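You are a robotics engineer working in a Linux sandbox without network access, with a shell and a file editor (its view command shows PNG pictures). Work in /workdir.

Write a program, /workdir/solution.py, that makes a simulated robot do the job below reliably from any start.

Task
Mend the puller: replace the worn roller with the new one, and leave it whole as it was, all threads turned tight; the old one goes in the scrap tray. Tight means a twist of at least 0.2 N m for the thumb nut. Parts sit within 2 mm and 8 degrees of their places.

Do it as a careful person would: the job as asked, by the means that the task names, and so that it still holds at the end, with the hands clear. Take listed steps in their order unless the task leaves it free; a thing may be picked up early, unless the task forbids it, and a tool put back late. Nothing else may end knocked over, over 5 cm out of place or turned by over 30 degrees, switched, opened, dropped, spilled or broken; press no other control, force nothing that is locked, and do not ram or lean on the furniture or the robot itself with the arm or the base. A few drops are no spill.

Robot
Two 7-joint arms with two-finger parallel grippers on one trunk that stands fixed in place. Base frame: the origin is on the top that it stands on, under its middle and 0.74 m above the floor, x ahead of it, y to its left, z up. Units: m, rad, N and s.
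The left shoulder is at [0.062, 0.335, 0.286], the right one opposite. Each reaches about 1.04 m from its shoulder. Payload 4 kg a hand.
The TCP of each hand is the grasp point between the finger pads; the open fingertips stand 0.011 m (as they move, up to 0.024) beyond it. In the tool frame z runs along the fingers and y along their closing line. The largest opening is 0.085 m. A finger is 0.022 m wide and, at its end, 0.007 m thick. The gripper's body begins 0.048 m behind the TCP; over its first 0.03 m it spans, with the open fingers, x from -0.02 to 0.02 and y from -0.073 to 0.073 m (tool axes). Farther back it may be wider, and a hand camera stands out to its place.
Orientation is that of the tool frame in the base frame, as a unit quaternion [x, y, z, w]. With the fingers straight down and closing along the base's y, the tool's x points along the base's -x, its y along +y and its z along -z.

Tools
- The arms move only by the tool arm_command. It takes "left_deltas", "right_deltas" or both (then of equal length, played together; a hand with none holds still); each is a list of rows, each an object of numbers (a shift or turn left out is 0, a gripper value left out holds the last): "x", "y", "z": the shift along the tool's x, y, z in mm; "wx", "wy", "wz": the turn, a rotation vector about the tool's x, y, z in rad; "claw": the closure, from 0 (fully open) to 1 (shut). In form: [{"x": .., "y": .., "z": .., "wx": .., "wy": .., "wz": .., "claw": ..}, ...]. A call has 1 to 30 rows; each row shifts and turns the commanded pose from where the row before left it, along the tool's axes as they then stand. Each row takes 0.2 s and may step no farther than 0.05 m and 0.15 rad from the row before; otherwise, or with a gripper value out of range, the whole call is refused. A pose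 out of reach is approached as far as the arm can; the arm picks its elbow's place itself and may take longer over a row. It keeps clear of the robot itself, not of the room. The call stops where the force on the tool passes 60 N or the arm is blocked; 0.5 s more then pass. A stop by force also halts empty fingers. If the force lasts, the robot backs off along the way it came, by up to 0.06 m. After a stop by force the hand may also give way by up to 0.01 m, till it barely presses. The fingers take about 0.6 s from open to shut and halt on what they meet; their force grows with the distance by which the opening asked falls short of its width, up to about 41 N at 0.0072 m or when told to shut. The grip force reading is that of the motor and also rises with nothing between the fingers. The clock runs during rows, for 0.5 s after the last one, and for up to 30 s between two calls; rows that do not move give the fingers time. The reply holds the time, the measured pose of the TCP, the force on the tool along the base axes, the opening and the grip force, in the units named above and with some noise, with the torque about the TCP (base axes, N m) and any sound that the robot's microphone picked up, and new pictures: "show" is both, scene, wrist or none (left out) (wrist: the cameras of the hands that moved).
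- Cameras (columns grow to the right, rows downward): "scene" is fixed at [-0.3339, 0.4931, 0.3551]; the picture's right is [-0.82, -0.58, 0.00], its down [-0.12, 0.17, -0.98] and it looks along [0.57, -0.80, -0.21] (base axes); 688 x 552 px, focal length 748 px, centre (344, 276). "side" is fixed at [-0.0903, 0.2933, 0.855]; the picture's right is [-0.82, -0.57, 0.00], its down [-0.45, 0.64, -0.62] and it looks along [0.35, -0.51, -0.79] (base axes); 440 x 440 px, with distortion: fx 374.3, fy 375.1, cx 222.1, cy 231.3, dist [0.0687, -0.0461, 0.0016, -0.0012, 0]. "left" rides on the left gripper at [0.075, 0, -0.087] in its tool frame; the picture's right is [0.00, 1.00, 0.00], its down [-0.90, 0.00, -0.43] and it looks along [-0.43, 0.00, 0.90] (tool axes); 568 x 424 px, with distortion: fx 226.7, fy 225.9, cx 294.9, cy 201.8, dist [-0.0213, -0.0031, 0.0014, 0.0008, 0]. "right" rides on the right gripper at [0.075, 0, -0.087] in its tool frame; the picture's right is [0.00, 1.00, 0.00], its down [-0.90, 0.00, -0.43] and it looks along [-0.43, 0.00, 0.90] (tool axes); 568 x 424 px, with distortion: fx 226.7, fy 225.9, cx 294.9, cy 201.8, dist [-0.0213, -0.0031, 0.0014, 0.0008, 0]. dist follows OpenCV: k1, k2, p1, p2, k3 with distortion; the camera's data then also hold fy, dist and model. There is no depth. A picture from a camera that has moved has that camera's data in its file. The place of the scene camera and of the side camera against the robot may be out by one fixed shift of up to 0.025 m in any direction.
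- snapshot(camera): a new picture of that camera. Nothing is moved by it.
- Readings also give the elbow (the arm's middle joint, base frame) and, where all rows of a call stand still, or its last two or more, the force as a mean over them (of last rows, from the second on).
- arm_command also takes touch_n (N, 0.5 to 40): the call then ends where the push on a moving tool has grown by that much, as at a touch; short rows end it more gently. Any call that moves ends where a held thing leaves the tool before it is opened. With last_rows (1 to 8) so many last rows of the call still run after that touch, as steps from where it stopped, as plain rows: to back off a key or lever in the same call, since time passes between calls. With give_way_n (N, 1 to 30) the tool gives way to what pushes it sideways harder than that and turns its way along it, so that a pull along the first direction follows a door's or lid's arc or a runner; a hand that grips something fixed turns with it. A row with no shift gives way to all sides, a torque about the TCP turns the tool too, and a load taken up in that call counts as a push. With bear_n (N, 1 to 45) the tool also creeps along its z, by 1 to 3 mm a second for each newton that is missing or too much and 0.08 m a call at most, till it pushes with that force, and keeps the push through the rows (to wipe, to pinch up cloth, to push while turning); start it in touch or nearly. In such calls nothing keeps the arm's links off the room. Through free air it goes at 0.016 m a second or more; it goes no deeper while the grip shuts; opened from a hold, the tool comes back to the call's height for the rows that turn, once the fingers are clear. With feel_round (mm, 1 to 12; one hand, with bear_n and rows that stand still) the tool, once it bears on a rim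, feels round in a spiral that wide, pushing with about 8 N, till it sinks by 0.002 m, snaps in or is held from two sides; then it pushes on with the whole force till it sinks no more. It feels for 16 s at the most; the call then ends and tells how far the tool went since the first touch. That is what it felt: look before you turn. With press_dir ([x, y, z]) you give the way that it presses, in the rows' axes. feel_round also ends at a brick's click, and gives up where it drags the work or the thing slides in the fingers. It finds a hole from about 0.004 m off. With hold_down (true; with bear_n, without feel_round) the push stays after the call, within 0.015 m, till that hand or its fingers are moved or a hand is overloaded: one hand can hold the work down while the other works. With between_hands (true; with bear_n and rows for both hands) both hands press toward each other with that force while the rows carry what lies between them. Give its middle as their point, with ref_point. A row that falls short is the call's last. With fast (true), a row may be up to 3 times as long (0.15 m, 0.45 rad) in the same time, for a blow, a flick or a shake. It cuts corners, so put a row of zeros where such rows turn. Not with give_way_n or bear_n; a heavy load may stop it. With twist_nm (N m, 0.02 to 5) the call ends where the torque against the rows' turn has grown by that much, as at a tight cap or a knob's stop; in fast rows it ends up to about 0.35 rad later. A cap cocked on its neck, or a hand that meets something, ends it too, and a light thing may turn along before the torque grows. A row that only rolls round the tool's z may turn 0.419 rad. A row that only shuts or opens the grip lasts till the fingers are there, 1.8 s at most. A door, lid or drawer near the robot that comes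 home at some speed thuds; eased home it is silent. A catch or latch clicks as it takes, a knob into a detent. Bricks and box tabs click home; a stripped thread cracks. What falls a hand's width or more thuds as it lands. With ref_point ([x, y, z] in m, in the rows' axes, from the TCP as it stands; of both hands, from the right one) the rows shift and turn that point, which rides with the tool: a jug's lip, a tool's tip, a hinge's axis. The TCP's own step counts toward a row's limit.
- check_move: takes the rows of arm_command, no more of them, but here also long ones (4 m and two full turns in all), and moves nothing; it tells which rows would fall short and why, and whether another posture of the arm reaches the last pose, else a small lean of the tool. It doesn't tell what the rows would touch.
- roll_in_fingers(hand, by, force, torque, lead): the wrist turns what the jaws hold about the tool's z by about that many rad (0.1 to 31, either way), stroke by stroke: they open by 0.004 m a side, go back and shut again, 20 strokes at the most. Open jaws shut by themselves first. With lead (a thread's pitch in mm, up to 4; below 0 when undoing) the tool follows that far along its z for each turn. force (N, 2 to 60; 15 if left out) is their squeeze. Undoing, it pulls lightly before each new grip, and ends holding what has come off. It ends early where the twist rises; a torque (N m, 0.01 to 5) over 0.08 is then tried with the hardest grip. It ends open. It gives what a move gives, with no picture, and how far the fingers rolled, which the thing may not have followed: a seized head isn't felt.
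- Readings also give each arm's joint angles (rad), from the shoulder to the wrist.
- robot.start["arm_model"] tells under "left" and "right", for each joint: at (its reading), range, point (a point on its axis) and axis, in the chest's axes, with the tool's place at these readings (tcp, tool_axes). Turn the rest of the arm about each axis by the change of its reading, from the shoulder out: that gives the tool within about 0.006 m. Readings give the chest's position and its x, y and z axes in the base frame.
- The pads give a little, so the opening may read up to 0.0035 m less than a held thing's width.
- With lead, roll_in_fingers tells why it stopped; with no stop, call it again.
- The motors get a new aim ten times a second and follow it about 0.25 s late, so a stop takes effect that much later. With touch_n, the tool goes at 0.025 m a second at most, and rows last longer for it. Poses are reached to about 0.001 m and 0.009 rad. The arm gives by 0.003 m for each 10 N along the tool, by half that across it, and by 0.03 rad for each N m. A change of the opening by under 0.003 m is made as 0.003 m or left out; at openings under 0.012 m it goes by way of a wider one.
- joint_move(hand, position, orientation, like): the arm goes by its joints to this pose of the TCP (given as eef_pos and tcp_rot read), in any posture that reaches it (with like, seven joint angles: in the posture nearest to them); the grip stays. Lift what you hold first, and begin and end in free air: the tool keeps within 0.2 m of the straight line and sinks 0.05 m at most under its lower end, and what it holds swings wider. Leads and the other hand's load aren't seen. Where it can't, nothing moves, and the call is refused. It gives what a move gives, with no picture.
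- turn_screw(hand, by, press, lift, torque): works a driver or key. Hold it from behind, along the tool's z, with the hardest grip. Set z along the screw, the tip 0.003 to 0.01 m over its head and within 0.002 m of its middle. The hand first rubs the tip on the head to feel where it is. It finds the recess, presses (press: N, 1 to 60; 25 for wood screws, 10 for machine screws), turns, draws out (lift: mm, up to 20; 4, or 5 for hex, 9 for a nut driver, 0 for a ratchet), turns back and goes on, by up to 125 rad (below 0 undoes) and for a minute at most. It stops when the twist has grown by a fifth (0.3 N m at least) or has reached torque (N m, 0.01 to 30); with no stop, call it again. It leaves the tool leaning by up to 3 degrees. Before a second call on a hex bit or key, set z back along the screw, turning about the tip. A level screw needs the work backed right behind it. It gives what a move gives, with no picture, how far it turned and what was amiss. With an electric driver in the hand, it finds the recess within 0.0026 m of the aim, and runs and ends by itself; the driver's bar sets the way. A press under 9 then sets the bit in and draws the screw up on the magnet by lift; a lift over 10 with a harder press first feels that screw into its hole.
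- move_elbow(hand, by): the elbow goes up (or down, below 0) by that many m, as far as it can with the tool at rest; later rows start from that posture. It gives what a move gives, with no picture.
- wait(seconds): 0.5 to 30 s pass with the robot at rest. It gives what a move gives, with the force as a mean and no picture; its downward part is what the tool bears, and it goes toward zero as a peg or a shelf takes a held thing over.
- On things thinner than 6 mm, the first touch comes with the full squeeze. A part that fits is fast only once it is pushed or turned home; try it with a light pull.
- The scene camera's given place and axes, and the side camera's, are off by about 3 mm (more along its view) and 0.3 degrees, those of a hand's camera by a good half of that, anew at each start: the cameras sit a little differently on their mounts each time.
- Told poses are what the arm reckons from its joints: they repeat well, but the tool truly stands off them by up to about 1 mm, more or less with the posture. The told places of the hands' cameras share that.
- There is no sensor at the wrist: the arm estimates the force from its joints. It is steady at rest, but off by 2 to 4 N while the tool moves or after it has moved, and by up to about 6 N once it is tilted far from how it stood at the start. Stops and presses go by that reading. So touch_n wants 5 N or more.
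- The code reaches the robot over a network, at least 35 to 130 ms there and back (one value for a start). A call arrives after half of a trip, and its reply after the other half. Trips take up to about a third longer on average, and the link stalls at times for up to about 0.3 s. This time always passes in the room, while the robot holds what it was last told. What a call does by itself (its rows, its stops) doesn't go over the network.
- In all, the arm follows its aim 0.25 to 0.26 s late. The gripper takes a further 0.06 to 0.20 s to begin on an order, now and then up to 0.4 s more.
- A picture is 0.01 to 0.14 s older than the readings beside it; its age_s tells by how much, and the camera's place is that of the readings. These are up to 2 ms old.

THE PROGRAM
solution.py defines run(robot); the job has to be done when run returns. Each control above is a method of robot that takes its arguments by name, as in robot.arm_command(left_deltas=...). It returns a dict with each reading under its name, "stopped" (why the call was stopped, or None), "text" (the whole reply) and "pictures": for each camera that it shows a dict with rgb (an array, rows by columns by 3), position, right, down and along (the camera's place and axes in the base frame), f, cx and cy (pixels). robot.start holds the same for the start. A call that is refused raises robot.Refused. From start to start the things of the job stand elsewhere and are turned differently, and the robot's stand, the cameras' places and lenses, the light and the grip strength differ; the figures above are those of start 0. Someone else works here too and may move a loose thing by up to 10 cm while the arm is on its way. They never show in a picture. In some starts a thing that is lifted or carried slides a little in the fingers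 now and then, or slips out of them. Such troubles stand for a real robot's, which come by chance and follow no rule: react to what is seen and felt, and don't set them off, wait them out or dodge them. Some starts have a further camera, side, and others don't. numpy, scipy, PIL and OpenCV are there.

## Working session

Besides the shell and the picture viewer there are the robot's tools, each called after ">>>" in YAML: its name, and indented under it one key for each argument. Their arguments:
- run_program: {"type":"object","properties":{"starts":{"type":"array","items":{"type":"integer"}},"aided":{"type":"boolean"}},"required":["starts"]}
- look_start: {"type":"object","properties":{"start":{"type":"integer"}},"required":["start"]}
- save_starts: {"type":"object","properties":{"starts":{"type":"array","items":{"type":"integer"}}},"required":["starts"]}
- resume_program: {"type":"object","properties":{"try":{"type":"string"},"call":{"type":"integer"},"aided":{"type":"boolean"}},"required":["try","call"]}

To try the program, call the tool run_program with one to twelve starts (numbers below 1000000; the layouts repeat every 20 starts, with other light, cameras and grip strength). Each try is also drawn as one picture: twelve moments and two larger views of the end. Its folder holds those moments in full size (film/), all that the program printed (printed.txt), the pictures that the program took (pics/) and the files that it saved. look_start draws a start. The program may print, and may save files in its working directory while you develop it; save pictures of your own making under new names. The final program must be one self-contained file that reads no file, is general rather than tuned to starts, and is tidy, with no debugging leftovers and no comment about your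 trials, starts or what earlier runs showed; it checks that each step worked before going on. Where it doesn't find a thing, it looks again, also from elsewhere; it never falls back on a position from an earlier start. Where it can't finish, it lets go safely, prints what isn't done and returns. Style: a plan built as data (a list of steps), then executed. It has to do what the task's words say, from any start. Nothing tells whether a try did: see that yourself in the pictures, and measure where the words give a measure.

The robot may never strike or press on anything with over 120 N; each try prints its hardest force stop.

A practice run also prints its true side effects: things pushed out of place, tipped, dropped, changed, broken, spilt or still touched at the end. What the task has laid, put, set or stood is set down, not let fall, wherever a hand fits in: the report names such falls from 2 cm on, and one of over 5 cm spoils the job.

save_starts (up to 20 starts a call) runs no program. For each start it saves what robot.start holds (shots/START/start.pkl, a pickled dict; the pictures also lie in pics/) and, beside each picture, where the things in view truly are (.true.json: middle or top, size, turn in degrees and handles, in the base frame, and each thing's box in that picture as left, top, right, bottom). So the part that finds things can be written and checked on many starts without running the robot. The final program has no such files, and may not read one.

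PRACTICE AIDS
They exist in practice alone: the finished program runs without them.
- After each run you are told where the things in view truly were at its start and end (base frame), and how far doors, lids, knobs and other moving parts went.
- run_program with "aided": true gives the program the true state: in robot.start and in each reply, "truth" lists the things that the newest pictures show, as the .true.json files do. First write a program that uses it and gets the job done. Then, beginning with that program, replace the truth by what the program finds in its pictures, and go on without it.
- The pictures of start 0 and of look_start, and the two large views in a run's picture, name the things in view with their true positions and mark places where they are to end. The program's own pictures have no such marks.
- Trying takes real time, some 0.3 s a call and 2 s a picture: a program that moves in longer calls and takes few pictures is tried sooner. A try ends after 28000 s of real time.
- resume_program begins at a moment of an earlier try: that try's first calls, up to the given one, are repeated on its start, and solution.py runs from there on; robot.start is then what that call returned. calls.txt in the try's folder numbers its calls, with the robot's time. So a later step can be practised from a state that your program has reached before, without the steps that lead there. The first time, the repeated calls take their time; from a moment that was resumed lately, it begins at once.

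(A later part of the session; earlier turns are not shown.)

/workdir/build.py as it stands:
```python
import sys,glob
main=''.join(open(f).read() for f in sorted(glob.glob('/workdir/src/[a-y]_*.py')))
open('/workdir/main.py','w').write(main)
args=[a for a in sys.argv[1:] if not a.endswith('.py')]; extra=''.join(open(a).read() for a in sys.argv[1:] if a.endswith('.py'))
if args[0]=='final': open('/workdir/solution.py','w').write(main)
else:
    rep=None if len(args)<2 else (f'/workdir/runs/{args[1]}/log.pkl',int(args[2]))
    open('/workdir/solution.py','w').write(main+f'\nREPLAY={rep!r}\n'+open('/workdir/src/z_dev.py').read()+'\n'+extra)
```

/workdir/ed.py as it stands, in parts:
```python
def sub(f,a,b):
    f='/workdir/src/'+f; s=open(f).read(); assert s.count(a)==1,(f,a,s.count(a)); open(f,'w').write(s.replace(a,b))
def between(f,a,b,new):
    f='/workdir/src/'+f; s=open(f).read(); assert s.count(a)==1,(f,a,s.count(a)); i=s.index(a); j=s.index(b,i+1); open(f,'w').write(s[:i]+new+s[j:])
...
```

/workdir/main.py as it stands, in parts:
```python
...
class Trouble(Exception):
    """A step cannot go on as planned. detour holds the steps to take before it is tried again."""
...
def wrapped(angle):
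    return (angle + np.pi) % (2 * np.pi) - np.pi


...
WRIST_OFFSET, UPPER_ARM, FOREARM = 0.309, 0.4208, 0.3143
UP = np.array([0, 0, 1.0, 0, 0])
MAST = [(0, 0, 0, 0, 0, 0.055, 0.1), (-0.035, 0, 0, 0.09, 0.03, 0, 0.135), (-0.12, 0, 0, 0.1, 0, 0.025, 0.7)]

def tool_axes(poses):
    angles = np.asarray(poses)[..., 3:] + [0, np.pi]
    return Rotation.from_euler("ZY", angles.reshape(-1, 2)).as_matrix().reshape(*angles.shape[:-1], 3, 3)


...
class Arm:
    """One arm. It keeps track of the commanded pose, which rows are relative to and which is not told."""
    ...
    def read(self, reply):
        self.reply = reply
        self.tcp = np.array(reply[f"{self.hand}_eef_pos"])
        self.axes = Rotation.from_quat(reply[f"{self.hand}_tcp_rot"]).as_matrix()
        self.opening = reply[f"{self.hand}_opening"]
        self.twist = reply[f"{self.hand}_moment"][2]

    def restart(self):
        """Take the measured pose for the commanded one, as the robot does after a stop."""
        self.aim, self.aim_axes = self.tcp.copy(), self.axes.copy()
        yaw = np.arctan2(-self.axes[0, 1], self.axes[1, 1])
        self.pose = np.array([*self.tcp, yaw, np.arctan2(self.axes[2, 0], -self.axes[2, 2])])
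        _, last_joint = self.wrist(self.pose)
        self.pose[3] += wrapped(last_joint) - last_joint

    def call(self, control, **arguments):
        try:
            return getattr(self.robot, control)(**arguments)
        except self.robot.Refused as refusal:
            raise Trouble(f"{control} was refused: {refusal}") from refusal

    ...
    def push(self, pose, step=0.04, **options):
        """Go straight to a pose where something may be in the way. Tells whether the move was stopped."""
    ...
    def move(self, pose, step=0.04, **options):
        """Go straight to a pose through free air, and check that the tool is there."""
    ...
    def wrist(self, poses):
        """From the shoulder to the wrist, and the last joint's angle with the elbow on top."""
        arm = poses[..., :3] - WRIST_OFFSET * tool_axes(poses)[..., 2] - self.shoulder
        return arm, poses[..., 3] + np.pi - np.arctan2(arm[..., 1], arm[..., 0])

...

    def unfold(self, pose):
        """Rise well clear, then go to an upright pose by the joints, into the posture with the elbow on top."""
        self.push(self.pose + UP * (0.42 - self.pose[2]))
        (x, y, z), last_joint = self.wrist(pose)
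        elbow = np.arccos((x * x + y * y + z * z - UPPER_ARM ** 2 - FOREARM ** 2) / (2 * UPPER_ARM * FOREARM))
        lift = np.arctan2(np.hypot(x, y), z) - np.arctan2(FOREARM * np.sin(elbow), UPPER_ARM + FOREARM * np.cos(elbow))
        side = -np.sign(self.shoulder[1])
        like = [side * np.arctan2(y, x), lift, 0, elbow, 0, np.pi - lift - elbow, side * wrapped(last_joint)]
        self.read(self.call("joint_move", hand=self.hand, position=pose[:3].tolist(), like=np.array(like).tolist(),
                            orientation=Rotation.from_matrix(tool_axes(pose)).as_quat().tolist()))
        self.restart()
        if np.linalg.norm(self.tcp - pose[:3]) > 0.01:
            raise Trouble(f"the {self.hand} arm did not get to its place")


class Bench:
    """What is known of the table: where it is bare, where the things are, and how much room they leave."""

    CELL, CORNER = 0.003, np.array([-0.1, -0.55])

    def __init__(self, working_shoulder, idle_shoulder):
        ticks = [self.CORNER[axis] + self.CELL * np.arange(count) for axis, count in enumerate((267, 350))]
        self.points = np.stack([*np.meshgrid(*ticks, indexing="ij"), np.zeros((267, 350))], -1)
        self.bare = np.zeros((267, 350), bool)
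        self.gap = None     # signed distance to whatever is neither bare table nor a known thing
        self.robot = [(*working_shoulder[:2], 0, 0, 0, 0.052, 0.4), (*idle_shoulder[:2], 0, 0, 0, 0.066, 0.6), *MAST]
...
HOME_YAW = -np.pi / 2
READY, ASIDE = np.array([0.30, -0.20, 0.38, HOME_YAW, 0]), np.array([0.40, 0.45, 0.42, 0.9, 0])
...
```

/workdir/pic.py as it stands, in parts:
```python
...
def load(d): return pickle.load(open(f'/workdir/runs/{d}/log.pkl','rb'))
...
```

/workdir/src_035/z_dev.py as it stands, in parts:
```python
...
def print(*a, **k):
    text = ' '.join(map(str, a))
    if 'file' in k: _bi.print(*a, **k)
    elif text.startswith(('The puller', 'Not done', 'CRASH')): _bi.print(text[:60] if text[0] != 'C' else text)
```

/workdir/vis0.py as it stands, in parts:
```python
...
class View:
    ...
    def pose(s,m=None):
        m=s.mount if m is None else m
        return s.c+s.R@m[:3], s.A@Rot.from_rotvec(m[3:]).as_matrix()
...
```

>>> resume_program:
  try: "035_start324"
  call: 336

```text
start 324: the program ran to its end; ended at 596 s after 6 calls; force stops 0; side effects: none; picture: runs/037_start324/film.png
truly, at the start (base frame, m): roller middle [0.205, -0.077, 0.015], turned 161.0 degrees; knurled wheel middle [0.24, 0.058, 0.029], turned -90.0 degrees; bearing plate middle [0.24, 0.075, 0.049], turned -90.0 degrees; large gear middle [0.24, 0.09, 0.058], turned -90.0 degrees; gear cover middle [0.24, 0.075, 0.071], turned -90.0 degrees; thumb nut middle [0.24, 0.135, 0.082], turned -90.0 degrees; thumb nut middle [0.24, 0.015, 0.082], turned -90.0 degrees; worn roller middle [0.24, 0.09, 0.029], turned -90.0 degrees; scrap top [0.337, -0.182, 0.004], turned -87.0 degrees; elastic puller leaflet middle [0.518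, -0.076, 0.133], turned -86.0 degrees; scrap tray middle [0.337, -0.182, 0.014], turned -87.0 degrees; tension unit leaflet middle [0.529, 0.535, 0.133], turned -90.0 degrees
truly, at the end (base frame, m): roller middle [0.205, -0.077, 0.015], turned 161.0 degrees; knurled wheel middle [0.24, 0.058, 0.029], turned -90.0 degrees; bearing plate middle [0.24, 0.075, 0.049], turned -90.0 degrees; large gear middle [0.24, 0.09, 0.058], turned -90.0 degrees; gear cover middle [0.24, 0.075, 0.071], turned -90.0 degrees; thumb nut middle [0.24, 0.135, 0.082], turned -90.0 degrees; thumb nut middle [0.323, -0.049, 0.008], turned -108.0 degrees; worn roller middle [0.24, 0.09, 0.029], turned -90.0 degrees; scrap top [0.337, -0.182, 0.004], turned -87.0 degrees; tension unit leaflet middle [0.529, 0.535, 0.133], turned -90.0 degrees; elastic puller leaflet middle [0.518, -0.076, 0.133], turned -86.0 degrees; scrap tray middle [0.337, -0.182, 0.014], turned -87.0 degrees
start [ 2.950e-01 -8.200e-02  3.760e-01 -1.571e+00 -1.000e-03] joints [1.976, 0.545, 1.901, 1.597, 2.625, -1.714, -1.677] elbow [-0.0149, -0.1191, 0.6432] twisted True stopped None
ready [ 0.3   -0.2    0.38  -1.571  0.   ] joints [2.089, 0.408, 2.182, 1.742, 2.805, -1.642, -1.461] elbow [-0.0119, -0.173, 0.6699] twisted True stopped None
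ready2 [ 0.3   -0.2    0.38  -1.571  0.   ] joints [2.086, 0.412, 2.175, 1.738, 2.806, -1.644, -1.466] elbow [-0.0119, -0.172, 0.6691] twisted True stopped None
trouble [ 0.3        -0.2         0.38       -1.57079633  0.        ] joint_move was refused: it found no way there; nothing moved
unfolded [ 0.4   -0.33   0.419 -1.572 -0.003] joints [0.073, 0.061, 0.082, 1.435, -0.003, 1.646, 1.578] elbow [0.0871, -0.333, 0.7058] twisted False stopped None
```

```bash
cd /workdir && grep -c joint_move runs/035_start324/calls.txt; grep joint_move runs/035_start3*/calls.txt | awk -F: '{print $1}' | uniq -c; cat > exp/diag324.py <<'EOF'

def run(robot):
    arm = Arm(robot, "right")
    targets = [np.array([*s, 0.42, HOME_YAW, 0]) for s in ((0.30, -0.20), (0.40, -0.33), (0.45, -0.15), (0.35, -0.48), (0.52, -0.33))]
    likes = [[2.086, 0.412, 2.175, 1.738, 2.806, -1.644, -1.466],
             [0.0, 0.1, 0.0, 1.5, 3.0, -1.6, -1.5],
             [0.0, 0.1, 0.0, 1.5, -3.0, -1.6, -1.5],
             [2.9, -0.1, 2.9, 1.5, 0.0, 1.6, 1.5],
             [-2.9, -0.1, -2.9, 1.5, 0.0, 1.6, 1.5],
             [-2.0, 0.4, -2.2, 1.7, -2.8, -1.6, -1.5],
             [2.4, 0.4, 2.4, 1.7, -0.3, 1.6, 1.5],
             [-2.4, 0.4, -2.4, 1.7, 0.3, 1.6, 1.5]]
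    def twist(like):
        for t in targets:
            try:
                arm.read(arm.call("joint_move", hand="right", position=t[:3].tolist(), like=like, orientation=Rotation.from_matrix(tool_axes(t)).as_quat().tolist()))
                arm.restart()
                if arm.twisted:
                    arm.move(READY)
                    return arm.twisted
            except Trouble as e:
                arm.restart()
        return False
    for like in likes:
        res = []
        for t in targets:
            if not (res and res[-1] == '-') and not twist(like):
                res.append('?'); break
            joints = arm.reply['right_joint angles']
            try:
                arm.unfold(t)
                res.append('T' if arm.twisted else 'ok')
            except Trouble as e:
                res.append('-')
        print(like, '->', joints, res)
        if arm.twisted:
            for t in targets:
                try:
                    arm.unfold(t); break
                except Trouble: pass
EOF
cat main.py exp/diag324.py > solution.py
```

```text
2
      2 runs/035_start324/calls.txt
      2 runs/035_start325/calls.txt
      2 runs/035_start326/calls.txt
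      2 runs/035_start327/calls.txt
      2 runs/035_start328/calls.txt
      2 runs/035_start329/calls.txt
      2 runs/035_start330/calls.txt
      2 runs/035_start331/calls.txt
      2 runs/035_start332/calls.txt
      2 runs/035_start333/calls.txt
      2 runs/035_start334/calls.txt
      2 runs/035_start335/calls.txt
```

>>> resume_program:
  try: "035_start324"
  call: 336

```text
start 324: the program ran to its end; ended at 1351 s after 154 calls; force stops 0; side effects: none; picture: runs/038_start324/film.png
truly, at the start (base frame, m): roller middle [0.205, -0.077, 0.015], turned 161.0 degrees; knurled wheel middle [0.24, 0.058, 0.029], turned -90.0 degrees; bearing plate middle [0.24, 0.075, 0.049], turned -90.0 degrees; large gear middle [0.24, 0.09, 0.058], turned -90.0 degrees; gear cover middle [0.24, 0.075, 0.071], turned -90.0 degrees; thumb nut middle [0.24, 0.135, 0.082], turned -90.0 degrees; thumb nut middle [0.24, 0.015, 0.082], turned -90.0 degrees; worn roller middle [0.24, 0.09, 0.029], turned -90.0 degrees; scrap top [0.337, -0.182, 0.004], turned -87.0 degrees; elastic puller leaflet middle [0.518, -0.076, 0.133], turned -86.0 degrees; scrap tray middle [0.337, -0.182, 0.014], turned -87.0 degrees; tension unit leaflet middle [0.529, 0.535, 0.133], turned -90.0 degrees
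truly, at the end (base frame, m): roller middle [0.205, -0.077, 0.015], turned 161.0 degrees; knurled wheel middle [0.24, 0.058, 0.029], turned -90.0 degrees; bearing plate middle [0.24, 0.075, 0.049], turned -90.0 degrees; large gear middle [0.24, 0.09, 0.058], turned -90.0 degrees; gear cover middle [0.24, 0.075, 0.071], turned -90.0 degrees; thumb nut middle [0.24, 0.135, 0.082], turned -90.0 degrees; thumb nut middle [0.323, -0.049, 0.008], turned -108.0 degrees; worn roller middle [0.24, 0.09, 0.029], turned -90.0 degrees; scrap top [0.337, -0.182, 0.004], turned -87.0 degrees; tension unit leaflet middle [0.529, 0.535, 0.133], turned -90.0 degrees; elastic puller leaflet middle [0.518, -0.076, 0.133], turned -86.0 degrees
[2.086, 0.412, 2.175, 1.738, 2.806, -1.644, -1.466] -> [1.99, 0.45, 2.197, 1.609, 2.775, -1.796, -1.398] ['-', 'ok', '-', '-', 'ok']
[0.0, 0.1, 0.0, 1.5, 3.0, -1.6, -1.5] -> [-0.621, -0.145, -0.932, 1.693, 3.028, -1.534, -1.874] ['-', 'ok', 'ok', 'ok', 'ok']
[0.0, 0.1, 0.0, 1.5, -3.0, -1.6, -1.5] -> [1.208, -0.138, 0.614, 1.733, -3.067, -1.527, -2.178] ['-', 'ok', 'ok', 'ok', 'ok']
[2.9, -0.1, 2.9, 1.5, 0.0, 1.6, 1.5] -> [2.742, 0.169, 2.48, 1.737, -0.106, 1.539, 1.314] ['ok', 'ok', 'ok', 'ok', 'ok']
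[-2.9, -0.1, -2.9, 1.5, 0.0, 1.6, 1.5] -> [-2.34, 0.094, -2.794, 1.709, 0.031, 1.522, 1.115] ['ok', 'ok', 'ok', 'ok', 'ok']
[-2.0, 0.4, -2.2, 1.7, -2.8, -1.6, -1.5] -> [-1.709, 0.124, -2.281, 1.571, -3.049, -1.648, -2.145] ['ok', 'ok', 'ok', '-', 'ok']
[2.4, 0.4, 2.4, 1.7, -0.3, 1.6, 1.5] -> [2.269, 0.307, 2.211, 1.738, -0.244, 1.593, 1.534] ['ok', 'ok', 'ok', 'ok', 'ok']
[-2.4, 0.4, -2.4, 1.7, 0.3, 1.6, 1.5] -> [-2.149, 0.093, -2.621, 1.7, 0.045, 1.525, 1.087] ['ok', 'ok', 'ok', 'ok', 'ok']
```

```bash
cd /workdir && python3 - <<'EOF'
from ed import *
between(C,'    def unfold(self, pose):','\n\nclass Bench:','''    def swing(self, pose):
        """Go to an upright pose by the joints, into the posture with the elbow on top. Tells whether they could."""
        (x, y, z), last_joint = self.wrist(pose)
        elbow = np.arccos((x * x + y * y + z * z - UPPER_ARM ** 2 - FOREARM ** 2) / (2 * UPPER_ARM * FOREARM))
        lift = np.arctan2(np.hypot(x, y), z) - np.arctan2(FOREARM * np.sin(elbow), UPPER_ARM + FOREARM * np.cos(elbow))
        side = -np.sign(self.shoulder[1])
        like = [side * np.arctan2(y, x), lift, 0, elbow, 0, np.pi - lift - elbow, side * wrapped(last_joint)]
        try:
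            self.read(self.robot.joint_move(hand=self.hand, position=pose[:3].tolist(), like=np.array(like).tolist(),
                                            orientation=Rotation.from_matrix(tool_axes(pose)).as_quat().tolist()))
        except self.robot.Refused:
            return False
        self.restart()
        if np.linalg.norm(self.tcp - pose[:3]) > 0.01:
            raise Trouble(f"the {self.hand} arm did not get to its place")
        return True

    def unfold(self, pose):
        """Rise well clear and swing to a pose; where there is no way to it, by way of one ahead of the shoulder."""
        self.push(self.pose + UP * (SWING_HEIGHT - self.pose[2]))
        if self.swing(pose):
            return
        x, y, _ = self.shoulder
        if not any(self.swing(np.array([x + ahead, y, SWING_HEIGHT, *pose[3:]])) for ahead in (0.34, 0.46)):
            raise Trouble(f"the {self.hand} arm finds no way to its place")
        self.move(np.r_[pose[:3], self.pose[3:]])
''')
sub(C,'''UP = np.array([0, 0, 1.0, 0, 0])
''','''SWING_HEIGHT = 0.42     # from here on, the hand may swing about over all that stands on the table
UP = np.array([0, 0, 1.0, 0, 0])
''')
EOF
python3 build.py dev && awk 'length>120' main.py; cat src/z_dev.py; cat exp/slips.py exp/drops.py
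```

```text
# ================= development hook (not part of the final program)
import pickle as _pk, time as _tm, traceback as _tb, os as _os
np.set_printoptions(suppress=True, linewidth=220, precision=1)
_LOG = []; _NOTES = open('notes.txt', 'w'); _T = [0.0]
_JOB = []
class _Hand(BaseException): pass
def _note(*a):
    print(f'[{len(_LOG)} t{_T[0]:.0f}]', *a, file=_NOTES, flush=True)
class _Rec:
    def __init__(s, robot, old=None, upto=0):
        s.r = robot; s.Refused = robot.Refused; s.old = old; s.upto = upto; s.truth = {}
        s.start = old['start'] if old else robot.start
    def __getattr__(s, name):
        def f(**kw):
            i = len(_LOG)
            if i == s.upto and s.old and 'experiment' in globals() and not _JOB[1:]: _JOB.append(1); raise _Hand()
            if i < s.upto:
                n, k, rep = s.old['log'][i]
                if n != name: _note('REPLAY MISMATCH', i, n, name)
                _LOG.append((n, k, rep)); rep = _unpack(rep)
            else:
                try: rep = getattr(s.r, name)(**kw)
                except s.Refused as e:
                    _note('REFUSED', name, e); _LOG.append((name, kw, {'refused': str(e)})); raise
                _LOG.append((name, kw, _pack(rep)))
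            if 'refused' in rep: raise s.Refused(rep['refused'])
            _T[0] = rep.get('t', _T[0])
            if rep.get('stopped'): _note('   STOP', rep['stopped'][:150], np.array(rep.get('right_eef_pos', 0)) * 1000)
            odd = [l for l in rep['text'].split('\n') if not l.startswith(('left_', 'right_', 'chest', 't:', 'right joints', 'left joints', 'every row', 'stopped', 'head pan', 'stops so far'))]
            if odd: _note('   TEXT', ' | '.join(odd)[:250])
            return rep
        return f
def _pack(rep):
    rep = dict(rep); rep['pictures'] = {c: dict(p, rgb=cv2.imencode('.png', p['rgb'])[1]) for c, p in rep.get('pictures', {}).items()}; return rep
def _unpack(rep):
    rep = dict(rep); rep['pictures'] = {c: dict(p, rgb=cv2.imdecode(p['rgb'], 1)) for c, p in rep.get('pictures', {}).items()}; return rep
def _wrap(owner, name, say):
    g = globals() if owner is None else None
    f = g[name] if g else getattr(owner, name)
    def w(*a, **k):
        r = f(*a, **k)
        try: say(r, *a, **k)
        except Exception as e: _note('note failed', name, repr(e))
        return r
    if g: g[name] = w
    else: setattr(owner, name, w)
def _truth(job, name):
    key = {'new roller': 'roller'}.get(name, name.replace('left ', '').replace('right ', ''))
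    ts = [t for t in job.arm.reply.get('truth') or [] if t['name'] == key]
    if not ts: return ''
    p = job.places[name].top if name in job.places else job.arm.tcp
    t = min(ts, key=lambda t: np.linalg.norm(np.array(t['centre'][:2]) - p[:2]))
    return f"truth {np.array(t['centre']) * 1000} yaw {t['yaw']} tilt {t['tilt']}"
_wrap(None, 'match', lambda r, v, kind, *a: _note('   match %.2f' % r[0], r[1] and (r[1].top * 1000, round(float(np.degrees(r[1].heading)), 1))))
_wrap(None, 'fit', lambda r, scene, *a, **k: 'posture' not in scene.__qualname__ and _note('   fit %.2f' % r[1], r[0] * 1000))
_wrap(Job, 'locate', lambda r, job, v, name, *a, **k: _note('  locate', name, r, job.places[name].top * 1000, _truth(job, name)))
_wrap(Job, 'first_open', lambda r, job, poses, **k: _note('  best', r[:3] * 1000, np.degrees(r[3:]), 'of', len(poses)))
_wrap(Job, 'take_hold', lambda r, job, name: _note('  hold', name, job.hold.origin * 1000, 'lean %.0f' % np.degrees(job.hold.lean), 'op', job.arm.opening, 'grip', job.arm.reply['right_grasp_force']))
_wrap(Job, 'nut_is_free', lambda r, job: _note('  free', r, (np.diff([_LOG[i][2]['right_eef_pos'][2] for i in (-3, -2, -1)]) * 1000), [_LOG[i][2]['right_force'][2] for i in (-3, -2, -1)]))
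_wrap(Arm, 'roll', lambda r, arm, angle, **k: arm.opening < 0.03 and abs(angle) > 1 and _note('  roll %.2f' % angle, (arm.tcp - arm.aim) * 1000, 'F', arm.reply['right_force'], 'Mz', arm.twist, [(t['centre'][2], t['yaw']) for t in arm.reply.get('truth') or [] if t['name'] == 'thumb nut' and np.linalg.norm(t['centre'][:2] - arm.tcp[:2]) < 0.01]))
_wrap(Arm, 'push', lambda r, arm, pose, step=0.04, **k: step < 0.005 and 'touch_n' in k and _note('  push', pose[:3] * 1000, 'off', (arm.tcp - pose[:3]) * 1000, 'F', arm.reply['right_force']))
_wrap(Job, 'tighten', lambda r, job, start: _note('  tighten', r, [l[2]['right_moment'][2] for l in _LOG[-13:]]))
_wrap(Job, '__init__', lambda r, job, robot: _JOB.append(job))
_wrap(None, 'posture', lambda r, views, kind, foot, floor: _note('   posture', r and (r.top * 1000, np.degrees([r.heading, r.tilt])), [(t['name'], t['centre'], t['yaw'], t['tilt']) for t in _JOB[0].arm.reply.get('truth') or [] if 'centre' in t and np.linalg.norm(t['centre'][:2] - foot[:2]) < 0.02]))
_wrap(Job, 'sightings', lambda r, job, view, name, around, span: _note('  sightings', name, [p.top * 1000 for p in r[:4]]))
_wrap(Job, 'middle_of_play', lambda r, job: _note('  play', [np.array(l[2]['right_eef_pos'][:2]) * 1000 for l in _LOG[-6:]], r * 1000))
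_wrap(Arm, 'feel_round', lambda r, arm: _note('  feel', arm.tcp * 1000))
def _steps():
    for name in {s[0] for s in PLAN}:
        def mk(name, f):
            def w(job, *a):
                _note('STEP', name, *a)
                try: return f(job, *a)
                except Trouble as e: _note('TROUBLE', e); raise
            return w
        setattr(Job, name, mk(name, getattr(Job, name)))
_steps()
_run = run
def run(robot):
    old = _pk.load(open(REPLAY[0], 'rb')) if REPLAY else None
    rec = _Rec(robot, old, REPLAY[1] if REPLAY else 0)
    try:
        try: _run(rec)
        except _Hand: experiment(_JOB[0])
    except Exception: _note(_tb.format_exc()); print('CRASH', _tb.format_exc()[-300:])
    finally: _pk.dump({'start': rec.start, 'log': _LOG}, open('log.pkl', 'wb'))
import builtins as _bi
def print(*a, **k):
    text = ' '.join(map(str, a))
    if 'file' in k: _bi.print(*a, **k)
    elif text.startswith(('The puller', 'Not done', 'CRASH')): _bi.print(text[:60] if text[0] != 'C' else text)
_rng = None
_P = 0.2; _slip = {}
_take0 = Job.take_hold
def _take1(job, name):
    global _rng
    _rng = _rng or np.random.default_rng(int(job.arm.robot.start['pictures']['right']['rgb'].sum()) + 1)
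    _take0(job, name); _slip.clear()
    if _rng.random() < _P: _slip.update(t=job.arm.reply['t'] + _rng.uniform(1.0, 6.5), job=job, name=name)
Job.take_hold = _take1
_send0 = Arm.send
def _send1(arm, rows, **options):
    job = _slip.get('job')
    if job and job.hold and job.hold.name == _slip['name'] and any(abs(r.get(a, 0)) > 0.5 for r in rows for a in 'xyz'):
        k = int((_slip['t'] - arm.reply['t']) / 0.2) - 3
        if k < min(len(rows), 27):
            k = max(k, 0); rows = [dict(r) for r in rows[:k + 3]]
            rows[k]['claw'] = 1 - (arm.opening + 0.008) / FULL_OPENING
            name = _slip['name']; _slip.clear()
            _send0(arm, rows, **options); _send0(arm, [{'claw': 1.0}])
            _note('SLIP', name, arm.tcp * 1000, 'op', arm.opening)
            arm.reply = dict(arm.reply, stopped='slip'); arm.restart()
            return True
    return _send0(arm, rows, **options)
Arm.send = _send1
_rng = np.random.default_rng(int(_tm.time() * 1000) % 2**31 + _os.getpid())
def _drop(job, name, mode):
    if name in job.__dict__.setdefault('dropped', {}).get(mode, ()): return job.take_off(name) if job.hold or job.places[name].tilt else None
    arm = job.arm
    job.fetch(name)
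    hold = job.hold
    if mode == 'puller':
        spot = job.bench.on_puller(_rng.uniform(-0.02, 0.09), _rng.uniform(-0.08, 0.08), 0)
        poses = hold.poses(spot, 0.1, YAWS, 0.0)
    else:
        spots = job.parking_poses(hold); spot = spots[_rng.integers(min(len(spots), 600))]
        yaws, leans = np.array(list(product(YAWS, np.radians([35, 45, 55] if mode == 'lean' else [0])))).T
        poses = hold.poses(spot, 0.03 if mode == 'lean' else 0.1, yaws, leans)
        if mode == 'lean': poses = poses[poses[:, 4] > 0.9]
    poses = job.ranked(poses, job.balls(), costs=_rng.uniform(0, 0.3, len(poses)), rise=0.0)
    job.travel(job.first_open(poses, rise=0))
    job.dropped.setdefault(mode, []).append(name)
    _note('DROP', name, mode, arm.pose[:3] * 1000)
    arm.fingers(KINDS[name].width + 0.02)
    job.lose(name); job.back_off()
    job.take_off(name)
def _d(job, name, mode):
    _note('STEP drop', name, mode)
    try: _drop(job, name, mode)
    except Trouble as e: _note('TROUBLE', e); raise
Job.drop = _d
_i = PLAN.index(("put_on", "new roller"))
PLAN[_i:_i] = [('drop', n, m) for n, m in [('right thumb nut', 'lean'), ('left spacer', 'lean'), ('new roller', 'lean'), ('left thumb nut', 'lean'), ('small gear', 'lean'), ('right spacer', 'high')]]
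_i = PLAN.index(("put_on", "left spacer"))
PLAN[_i:_i] = [('drop', 'left spacer', 'puller')]
_i = PLAN.index(("put_on", "right thumb nut"))
PLAN[_i:_i] = [('drop', 'right thumb nut', 'puller')]
```

>>> run_program:
  starts: [324]
  aided: true

```text
start 324: the program ran to its end; ended at 2005 s after 1190 calls; force stops 0; side effects: none; picture: runs/039_start324/film.png
truly, at the start (base frame, m): roller middle [0.205, -0.077, 0.015], turned 161.0 degrees; knurled wheel middle [0.24, 0.058, 0.029], turned -90.0 degrees; bearing plate middle [0.24, 0.075, 0.049], turned -90.0 degrees; large gear middle [0.24, 0.09, 0.058], turned -90.0 degrees; gear cover middle [0.24, 0.075, 0.071], turned -90.0 degrees; thumb nut middle [0.24, 0.135, 0.082], turned -90.0 degrees; thumb nut middle [0.24, 0.015, 0.082], turned -90.0 degrees; worn roller middle [0.24, 0.09, 0.029], turned -90.0 degrees; scrap top [0.337, -0.182, 0.004], turned -87.0 degrees; elastic puller leaflet middle [0.518, -0.076, 0.133], turned -86.0 degrees; scrap tray middle [0.337, -0.182, 0.014], turned -87.0 degrees; tension unit leaflet middle [0.529, 0.535, 0.133], turned -90.0 degrees
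truly, at the end (base frame, m): roller middle [0.24, 0.09, 0.029], turned 164.0 degrees; knurled wheel middle [0.24, 0.058, 0.029], turned -90.0 degrees; bearing plate middle [0.275, 0.089, 0.034], turned -90.0 degrees; large gear middle [0.161, 0.225, 0.005], turned -81.0 degrees; small gear middle [0.142, 0.153, 0.005], turned -90.0 degrees; gear cover middle [0.143, 0.046, 0.004], turned -90.0 degrees; spacer middle [0.269, -0.072, 0.007], turned -90.0 degrees; spacer middle [0.323, 0.189, 0.007], turned -90.0 degrees; thumb nut middle [0.188, 0.179, 0.008], turned 55.0 degrees; thumb nut middle [0.315, -0.054, 0.008], turned 54.0 degrees; worn roller middle [0.335, -0.181, 0.019], turned -135.0 degrees; scrap top [0.337, -0.182, 0.004], turned -87.0 degrees; tension unit leaflet middle [0.529, 0.535, 0.133], turned -90.0 degrees; elastic puller leaflet middle [0.518, -0.076, 0.133], turned -86.0 degrees; scrap tray middle [0.337, -0.182, 0.014], turned -87.0 degrees
Not done: put_on bearing plate; put_on large gear; put_on sm
```

```bash
cd /workdir; grep -nE "TROUBLE|REFUSED|STOP|STEP" runs/039_start324/notes.txt | cut -c1-210 | head -120; grep -c joint_move runs/039_start324/calls.txt
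```

```text
1:[0 t0] STEP make_room
2:[4 t11] STEP balance_colours
3:[6 t12] STEP survey
13:[12 t22] STEP measure_puller
21:[23 t57] STEP reserve_room gear cover
23:[24 t57] STEP reserve_room bearing plate
25:[25 t57] STEP unscrew right thumb nut
41:[56 t154] STEP take_off right thumb nut
47:[64 t167] STEP unscrew left thumb nut
63:[95 t259] STEP take_off left thumb nut
69:[103 t269] STEP take_off gear cover
77:[116 t286] STEP take_off right spacer
84:[129 t303] STEP take_off left spacer
91:[144 t324] STEP take_off small gear
98:[157 t342] STEP take_off large gear
105:[170 t359] STEP take_off bearing plate
113:[183 t379] STEP scrap worn roller
127:[203 t408] STEP put_on new roller
141:[222 t431] STEP put_on bearing plate
152:[237 t446]    STOP stopped in row 5 (right hand): the held thing left the tool; the commanded pose is now the measured one [240.4  73.7 128.1]
153:[237 t446] TROUBLE stopped in row 5 (right hand): the held thing left the tool; the commanded pose is now the measured one
154:[239 t448] STEP put_on bearing plate
194:[291 t519] TROUBLE the bearing plate is nowhere to be seen
195:[292 t521] STEP put_on bearing plate
235:[349 t613] TROUBLE the bearing plate is nowhere to be seen
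236:[350 t615] STEP put_on bearing plate
276:[403 t695] TROUBLE the bearing plate is nowhere to be seen
277:[404 t697] STEP put_on bearing plate
317:[456 t782] TROUBLE the bearing plate is nowhere to be seen
318:[457 t784] STEP put_on bearing plate
358:[510 t874] TROUBLE the bearing plate is nowhere to be seen
359:[511 t876] STEP put_on bearing plate
399:[564 t959] TROUBLE the bearing plate is nowhere to be seen
400:[565 t961] STEP put_on bearing plate
440:[620 t1044] TROUBLE the bearing plate is nowhere to be seen
441:[621 t1046] STEP put_on bearing plate
481:[676 t1140] TROUBLE the bearing plate is nowhere to be seen
482:[677 t1143] STEP put_on bearing plate
522:[734 t1243] TROUBLE the bearing plate is nowhere to be seen
523:[735 t1245] STEP put_on bearing plate
563:[787 t1326] TROUBLE the bearing plate is nowhere to be seen
564:[788 t1328] STEP put_on bearing plate
604:[846 t1422] TROUBLE the bearing plate is nowhere to be seen
605:[847 t1423] STEP put_on bearing plate
645:[902 t1512] TROUBLE the bearing plate is nowhere to be seen
646:[903 t1514] STEP put_on bearing plate
686:[957 t1594] TROUBLE the bearing plate is nowhere to be seen
687:[958 t1596] STEP put_on bearing plate
727:[1012 t1685] TROUBLE the bearing plate is nowhere to be seen
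728:[1013 t1687] STEP put_on bearing plate
768:[1068 t1786] TROUBLE the bearing plate is nowhere to be seen
769:[1069 t1788] STEP put_on bearing plate
809:[1126 t1890] TROUBLE the bearing plate is nowhere to be seen
810:[1127 t1892] STEP put_on bearing plate
850:[1188 t1999] TROUBLE the bearing plate is nowhere to be seen
851:[1189 t2001] STEP withdraw
5
```

View /workdir/runs/039_start324/film.png

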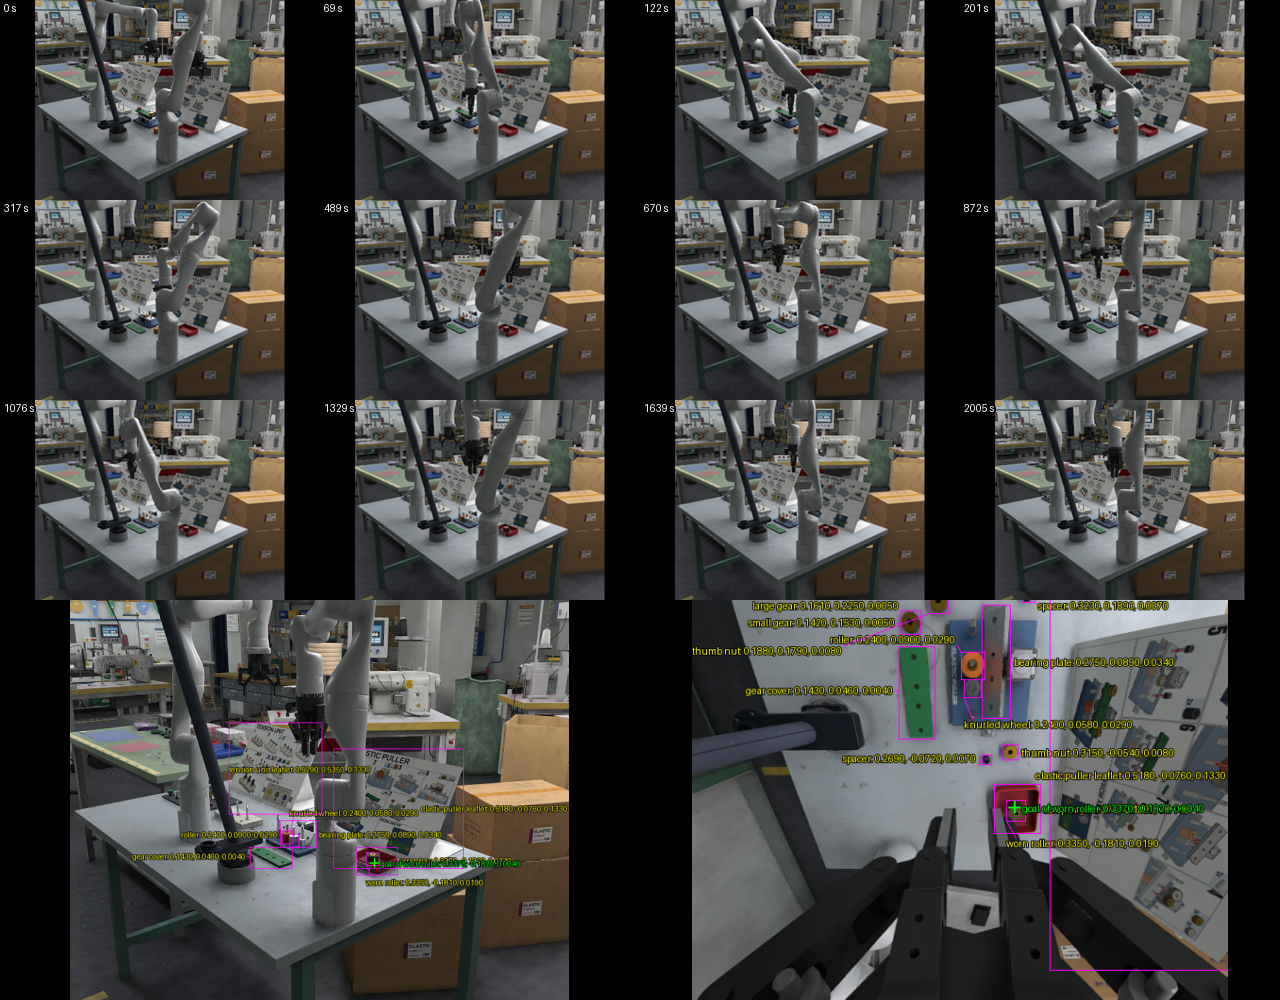

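```bash
cd /workdir && python3 build.py final && md5sum solution.py && awk 'length>120' solution.py | wc -l && cp solution.py final_040.py && cp -r src src_040 && sed -n 141,194p runs/039_start324/notes.txt | cut -c1-200; python3 - <<'EOF'
import pickle
L=pickle.load(open('/workdir/runs/039_start324/log.pkl','rb'))['log']
for i in range(236,300):
    t=[t for t in L[i][2].get('truth') or [] if t['name']=='bearing plate']
    if t and L[i][2].get('pictures'): print(i,t[0]['centre'],t[0]['yaw'],t[0]['tilt'])
EOF
```

```text
38f636e58dcf11fe6e5e3793cd53faa1  solution.py
0
[222 t431] STEP put_on bearing plate
[224 t432]   best [386.  205.6  23.2] [-90.2   0. ] of 9
[230 t437]    match 0.91 (array([387. , 205.6,   8. ]), -0.2)
[230 t437]    fit 0.97 [386.2 205.6  -2.8]
[230 t437]    fit 1.00 [386.2 205.6  -0.2  -0.1]
[230 t437]   locate bearing plate True [386.2 205.6   8. ] truth [386. 206.   4.] yaw -90.0 tilt 0
[232 t439]    match 0.89 (array([386.2, 205.6,   8. ]), -0.2)
[232 t439]    fit 0.99 [386.1 205.5  -2.1]
[232 t439]    fit 1.00 [386.1 205.5  -1.1  -0.1]
[232 t439]   locate bearing plate True [386.1 205.5   8. ] truth [386. 206.   4.] yaw -90.0 tilt 0
[234 t442]   hold bearing plate [-0.6  0.  14.9] lean 0 op 0.0439 grip 42.4
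[237 t446]    STOP stopped in row 5 (right hand): the held thing left the tool; the commanded pose is now the measured one [240.4  73.7 128.1]
[237 t446] TROUBLE stopped in row 5 (right hand): the held thing left the tool; the commanded pose is now the measured one
[239 t448] STEP put_on bearing plate
[246 t457]   best [218.7  61.2 255. ] [-150.    0.] of 699
[249 t462]    match 0.33 (array([ 22.4, -52.3,   8. ]), -57.1)
[249 t462]   sightings bearing plate []
[250 t462]   best [ 240.4 -121.3  240. ] [-90.   0.] of 687
[253 t467]    match 0.27 (array([ 248.4, -274.3,    8. ]), -3.2)
[253 t467]   sightings bearing plate []
[254 t467]   best [246.9 219.6 240. ] [-75.   0.] of 476
[256 t473]    match 0.30 (array([190.4,  41.7,   8. ]), -0.2)
[256 t473]   sightings bearing plate []
[257 t473]   best [140.4  48.7 200. ] [-90.   0.] of 673
[260 t478]    match 0.42 (array([186.4,  47.7,   8. ]), -0.2)
[260 t478]   sightings bearing plate []
[261 t478]   best [333.9  49.6 200. ] [-105.    0.] of 661
[263 t482]    match 0.28 (array([192.4,  41.7,   8. ]), -0.2)
[263 t482]   sightings bearing plate []
[264 t482]   best [ 300. -225.  330.] [-90.   0.] of 676
[267 t488]    match 0.22 (array([ 406., -220.,    8.]), -0.2)
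[267 t488]   sightings bearing plate []
[268 t488]   best [240. -45. 330.] [-90.   0.] of 695
[270 t492]    match 0.35 (array([ 240., -270.,    8.]), 2.8)
[270 t492]   sightings bearing plate []
[271 t492]   best [240. 145. 330.] [-90.   0.] of 544
[273 t495]    match 0.34 (array([246., -74.,   8.]), -3.2)
[273 t495]   sightings bearing plate []
[274 t495]   best [387.3  50.  329.3] [  0. -10.] of 609
[277 t501]    match 0.28 (array([314., 142.,  22.]), 2.8)
[277 t501]   sightings bearing plate []
[278 t501]   best [ 380.8 -144.1  325.2] [-15. -15.] of 733
[281 t505]    match 0.25 (array([384.,  40.,   8.]), 2.8)
[281 t505]   sightings bearing plate []
[282 t505]   best [ 360. -385.  330.] [-90.   0.] of 671
[285 t510]    match 0.19 (array([ 350., -258.,    8.]), -84.0)
[285 t510]   sightings bearing plate []
[286 t510]   best [140.  15. 330.] [-90.   0.] of 619
[288 t516]    match 0.41 (array([186.,  52.,   8.]), -0.2)
[288 t516]   sightings bearing plate []
[289 t516]   best [ 140. -125.  330.] [-90.   0.] of 581
[291 t519]    match 0.29 (array([186.,   2.,   8.]), -0.2)
[291 t519]   sightings bearing plate []
[291 t519] TROUBLE the bearing plate is nowhere to be seen
248 [0.274, 0.088, 0.033] -90.0 130
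252 [0.274, 0.088, 0.033] -90.0 130
255 [0.274, 0.088, 0.033] -90.0 130
259 [0.274, 0.088, 0.033] -90.0 130
262 [0.274, 0.088, 0.033] -90.0 130
266 [0.274, 0.088, 0.033] -90.0 130
269 [0.274, 0.088, 0.033] -90.0 130
272 [0.274, 0.088, 0.033] -90.0 130
276 [0.274, 0.088, 0.033] -90.0 130
280 [0.274, 0.088, 0.033] -90.0 130
284 [0.274, 0.088, 0.033] -90.0 130
287 [0.274, 0.088, 0.033] -90.0 130
290 [0.274, 0.088, 0.033] -90.0 130
```

```bash
cd /workdir && cat src/a_shapes.py
```

```text
"""Mend the elastic puller: take it apart, swap the worn roller for the new one, build it up again.

The right arm does all the work and sees with its own camera. Lengths are in m, angles in rad.
"""
from dataclasses import dataclass
from itertools import product

import cv2
import numpy as np
from scipy import ndimage
from scipy.spatial.transform import Rotation

PLAN = [
    ("make_room",),
    ("balance_colours",),
    ("survey",),
    ("measure_puller",),
    ("reserve_room", "gear cover"),
    ("reserve_room", "bearing plate"),
    ("unscrew", "right thumb nut"),
    ("take_off", "right thumb nut"),
    ("unscrew", "left thumb nut"),
    ("take_off", "left thumb nut"),
    ("take_off", "gear cover"),
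    ("take_off", "right spacer"),
    ("take_off", "left spacer"),
    ("take_off", "small gear"),
    ("take_off", "large gear"),
    ("take_off", "bearing plate"),
    ("scrap", "worn roller"),
    ("put_on", "new roller"),
    ("put_on", "bearing plate"),
    ("put_on", "large gear"),
    ("put_on", "small gear"),
    ("put_on", "left spacer"),
    ("put_on", "right spacer"),
    ("put_on", "gear cover"),
    ("put_on", "left thumb nut"),
    ("put_on", "right thumb nut"),
    ("screw_tight", "left thumb nut"),
    ("screw_tight", "right thumb nut"),
    ("check_work",),
    ("withdraw",),
]
ATTEMPTS, ALL_ATTEMPTS = 18, 80     # how often one step, and all steps together, may fail


class Trouble(Exception):
    """A step cannot go on as planned. detour holds the steps to take before it is tried again."""
    detour = ()


class NotSeen(Trouble):
    """A thing is nowhere to be seen."""


class NoRoom(Trouble):
    """The hand cannot get to a place."""


# ---------------------------------------------------------------- the things

SAMPLES = (np.arange(9) + 0.5) / 9
LYING, UPSIDE_DOWN = np.pi / 2, np.pi


def turned(angle):
    return Rotation.from_euler("z", angle).as_matrix()


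def wrapped(angle):
    return (angle + np.pi) % (2 * np.pi) - np.pi


def ring(radius, pieces, z=0.0, y=0.0):
    """A circular edge, as an array [piece, sample, point or outward normal, xyz]."""
    angle = (np.arange(pieces)[:, None] + SAMPLES) * 2 * np.pi / pieces
    normal = np.stack([np.cos(angle), np.sin(angle), 0 * angle], -1)
    return np.stack([normal * radius + [0, y, z], normal], -2)


def rectangle(half_x, half_y, z=0.0, x=0.0, corner=0.002):
    """The four edges of a rectangle without its corners, in the form that ring gives."""
    sides = []
    for normal in np.array([[1.0, 0, 0], [-1, 0, 0], [0, 1, 0], [0, -1, 0]]):
        out, half = (half_x, half_y - corner) if normal[0] else (half_y, half_x - corner)
        pieces = round(half / 0.004)
        along = ((np.arange(pieces)[:, None] + SAMPLES) / pieces * 2 - 1) * half
        points = normal * out + along[..., None] * np.cross([0, 0, 1], normal) + [x, 0, z]
        sides.append(np.stack([points, np.broadcast_to(normal, points.shape)], -2))
    return np.concatenate(sides)


def placed(edges, position, axes):
    moved = edges @ axes.T
    moved[..., 0, :] += position
    return moved


@dataclass
class Place:
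    """Where a thing is: the point over its middle at its greatest height, its heading, and its tilt about its y."""
    top: np.ndarray
    heading: float = 0.0
    tilt: float = 0.0

    @property
    def axes(self):
        return Rotation.from_euler("ZY", [self.heading, self.tilt]).as_matrix()

    @property
    def askew(self):
        return self.tilt not in (0, LYING, UPSIDE_DOWN)


@dataclass
class Kind:
    """What a thing looks like. Its own frame has its origin in the middle of its top face."""
    width: float
    length: float
    height: float
    depth: float        # how far the fingertips reach down its sides
    edges: np.ndarray   # the edges of its top face
    tint: tuple         # ranges of log(red / green), log(green / blue) and brightness
    blur: float = 0.3   # in pixels; teeth make a soft outline
    hub: tuple = None   # radius and height of a narrower foot
    waist: float = 0.0  # how deep it is worn round its middle

    @property
    def round(self):
        return self.width == self.length

    @property
    def smooth(self):
        return self.round and self.blur < 1

    @property
    def radius(self):
        return np.linalg.norm(self.edges[..., 0, :2], axis=-1).max()

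    @property
    def face(self):
        """Lines on its top face, between the outline and the bore."""
        if self.round:
            return np.concatenate([ring(share * self.width, 3) for share in (0.28, 0.35, 0.42)])
        return np.concatenate([rectangle(self.width / 2 - gap, self.length / 2 - gap) for gap in (0.003, 0.012)])

    @property
    def hull(self):
        """Points on its outline, at the top and at the foot."""
        outline = ring(self.width / 2, 16) if self.round else rectangle(self.width / 2, self.length / 2, corner=0)
        return np.concatenate([outline[:, 4, 0], outline[:, 4, 0] - [0, 0, self.height]])

    def tall(self, tilt):
        return self.height * abs(np.cos(tilt)) + self.width * abs(np.sin(tilt))

    def origin(self, place):
        return place.top - [0, 0, self.tall(place.tilt) / 2] + place.axes[:, 2] * self.height / 2

    def edges_from(self, eye):
        """The edges of a round part that show from a point in its own frame."""
        step = self.hub[1] - self.height if self.hub else -self.height
        cylinders, edges = [(self.radius, 0.0, step)], []
        if eye[2] > 0:
            edges.append(self.edges[np.linalg.norm(self.edges[:, 4, 0, :2], axis=1) < 0.7 * self.radius])
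        elif eye[2] < -self.height:
            edges.append(ring(BORE, 8, -self.height))
        if self.hub and eye[2] < step:
            cylinders.append((self.hub[0], step, -self.height))
        for radius, upper, lower in cylinders:
            for z, faces_eye in ((upper, upper == 0 and eye[2] > 0), (lower, eye[2] < lower)):
                rim = ring(radius, 16, z)
                edges.append(rim[faces_eye | (rim[:, 4, 1] @ eye > radius)])
            if np.hypot(*eye[:2]) > 2 * radius:
                for side in (-1, 1):
                    normal = turned(np.arctan2(eye[1], eye[0]) + side * np.arccos(radius / np.hypot(*eye[:2])))[:, 0]
                    pieces = round((upper - lower) / 0.004)
                    z = lower + (np.arange(pieces)[:, None] + SAMPLES) / pieces * (upper - lower)
                    worn = self.waist * np.sin(np.pi * z / self.height) ** 2
                    points = normal * (radius - worn[..., None]) + z[..., None] * [0, 0, 1]
                    edges.append(np.stack([points, np.broadcast_to(normal, points.shape)], -2))
        return np.concatenate(edges)

    def block(self, place, margin=0.0):
        """It as a block with rounded corners: x, y, heading, half sizes, corner radius, top."""
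        sizes = (0, 0, self.width / 2 + margin) if self.round else (self.width / 2, self.length / 2, margin)
        return (*place.top[:2], place.heading, *sizes, place.top[2])


GREEN = ((-2.0, -0.2), (0.1, 2.0), (25, 255))
ORANGE = ((0.35, 1.3), (0.3, 2.5), (50, 255))
RED = ((0.55, 3.0), (-0.7, 0.3), (20, 255))
BRASS = ((-0.15, 0.55), (0.1, 3.0), (20, 255))
BROWN = ((0.1, 0.6), (-0.05, 0.5), (15, 130))
BLACK = ((-0.3, 0.3), (-0.3, 0.3), (0, 85))
PALE = ((-0.15, 0.2), (-0.15, 0.3), (55, 255))

BORE = 0.0043
STUDS = (-0.060, 0.060)     # along the puller, from the middle of its cover
WHEEL_SHAFT, ROLLER_SHAFT = -0.017, 0.015
STUD_TOP, SHAFT_TOP, BASE_TOP = 0.0885, 0.0726, 0.014
THREAD_PITCH, THREAD_LENGTH = 0.00125, 0.0077
TRAY_FLOOR = 0.004

ROLLER_EDGES = np.concatenate([ring(0.018, 16), ring(0.008, 12), ring(BORE, 8)])
PLATE_EDGES = np.concatenate(
    [rectangle(0.022, 0.074)] + [ring(BORE, 6, y=y) for y in (*STUDS, WHEEL_SHAFT, ROLLER_SHAFT)])
NUT_EDGES = np.concatenate([ring(0.0135, 16, -0.0007), ring(0.0045, 8)])

NUT = Kind(0.026, 0.026, 0.015, 0.012, NUT_EDGES, BRASS, hub=(0.008, 0.0045))
SPACER = Kind(0.0155, 0.0155, 0.014, 0.011, np.concatenate([ring(0.0076, 12), ring(BORE, 8)]), BLACK)
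SMALL_GEAR = Kind(0.026, 0.026, 0.010, 0.008, np.concatenate([ring(0.0135, 10), ring(BORE, 8)]), BRASS, 1.3)
LARGE_GEAR = Kind(0.036, 0.036, 0.010, 0.008, np.concatenate([ring(0.0185, 10), ring(BORE, 8)]), PALE, 1.3)
COVER = Kind(0.044, 0.148, 0.008, 0.0065, PLATE_EDGES, GREEN)
BEARING_PLATE = Kind(0.044, 0.148, 0.008, 0.0065, PLATE_EDGES, PALE)
WORN_ROLLER = Kind(0.036, 0.036, 0.030, 0.018, ROLLER_EDGES, BROWN, waist=0.002)
NEW_ROLLER = Kind(0.036, 0.036, 0.030, 0.018, ROLLER_EDGES, ORANGE)
TRAY = Kind(0.090, 0.110, 0.028, 0.0, rectangle(0.045, 0.055, corner=0.008), RED)

# Each part's kind, and its seat: how far along the puller, and the height of its top.
PARTS = {
    "right thumb nut": (NUT, STUDS[0], 0.090),
    "left thumb nut": (NUT, STUDS[1], 0.090),
    "gear cover": (COVER, 0.0, 0.075),
    "right spacer": (SPACER, STUDS[0], 0.067),
    "left spacer": (SPACER, STUDS[1], 0.067),
    "small gear": (SMALL_GEAR, WHEEL_SHAFT, 0.063),
    "large gear": (LARGE_GEAR, ROLLER_SHAFT, 0.063),
    "bearing plate": (BEARING_PLATE, 0.0, 0.053),
    "worn roller": (WORN_ROLLER, ROLLER_SHAFT, 0.044),
    "new roller": (NEW_ROLLER, ROLLER_SHAFT, 0.044),
}
KINDS = {name: kind for name, (kind, _, _) in PARTS.items()} | {"scrap tray": TRAY}


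def whole_puller_edges():
    """The edges that show on the whole puller from above; its frame stands on the table under the cover."""
    cover = rectangle(0.022, 0.074, 0.075)
    base = rectangle(0.065, 0.080, BASE_TOP, x=0.035)[::2]
    edges = [cover[abs(cover[:, 4, 0, 0]) > 0.012], base[base[:, 4, 0, 0] > 0.035]]
    edges += [ring(BORE, 6, 0.075, y) for y in (WHEEL_SHAFT, ROLLER_SHAFT)]
    edges += [ring(0.0135, 12, 0.0893, y) for y in STUDS] + [ring(0.0032, 6, STUD_TOP, y) for y in STUDS]
    return np.concatenate(edges)


# The puller's fixed pieces and the tray as blocks: x, y, half sizes, top.
PULLER_BLOCKS = [(0.035, 0.0, 0.065, 0.080, BASE_TOP), (0.070, 0.015, 0.022, 0.022, 0.062),
                 (0.0, WHEEL_SHAFT, 0.013, 0.013, 0.044), (0.0, 0.0, 0.004, 0.021, SHAFT_TOP)]
PULLER_BLOCKS += [(0.0, y, 0.007, 0.007, STUD_TOP) for y in STUDS]
PULLER_BLOCKS += [(0.035, y, 0.013, 0.013, 0.008) for y in (-0.093, 0.093)]
TRAY_BLOCKS = [(0.0, 0.0, 0.045, 0.055, TRAY_FLOOR)] + [(x, 0.0, 0.002, 0.055, TRAY.height) for x in (-0.043, 0.043)]
TRAY_BLOCKS += [(0.0, y, 0.045, 0.002, TRAY.height) for y in (-0.053, 0.053)]


def pieces_as_blocks(pieces, place):
    return [(*(place.top + turned(place.heading) @ [x, y, 0])[:2], place.heading, half_x, half_y, 0, top)
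            for x, y, half_x, half_y, top in pieces]
```

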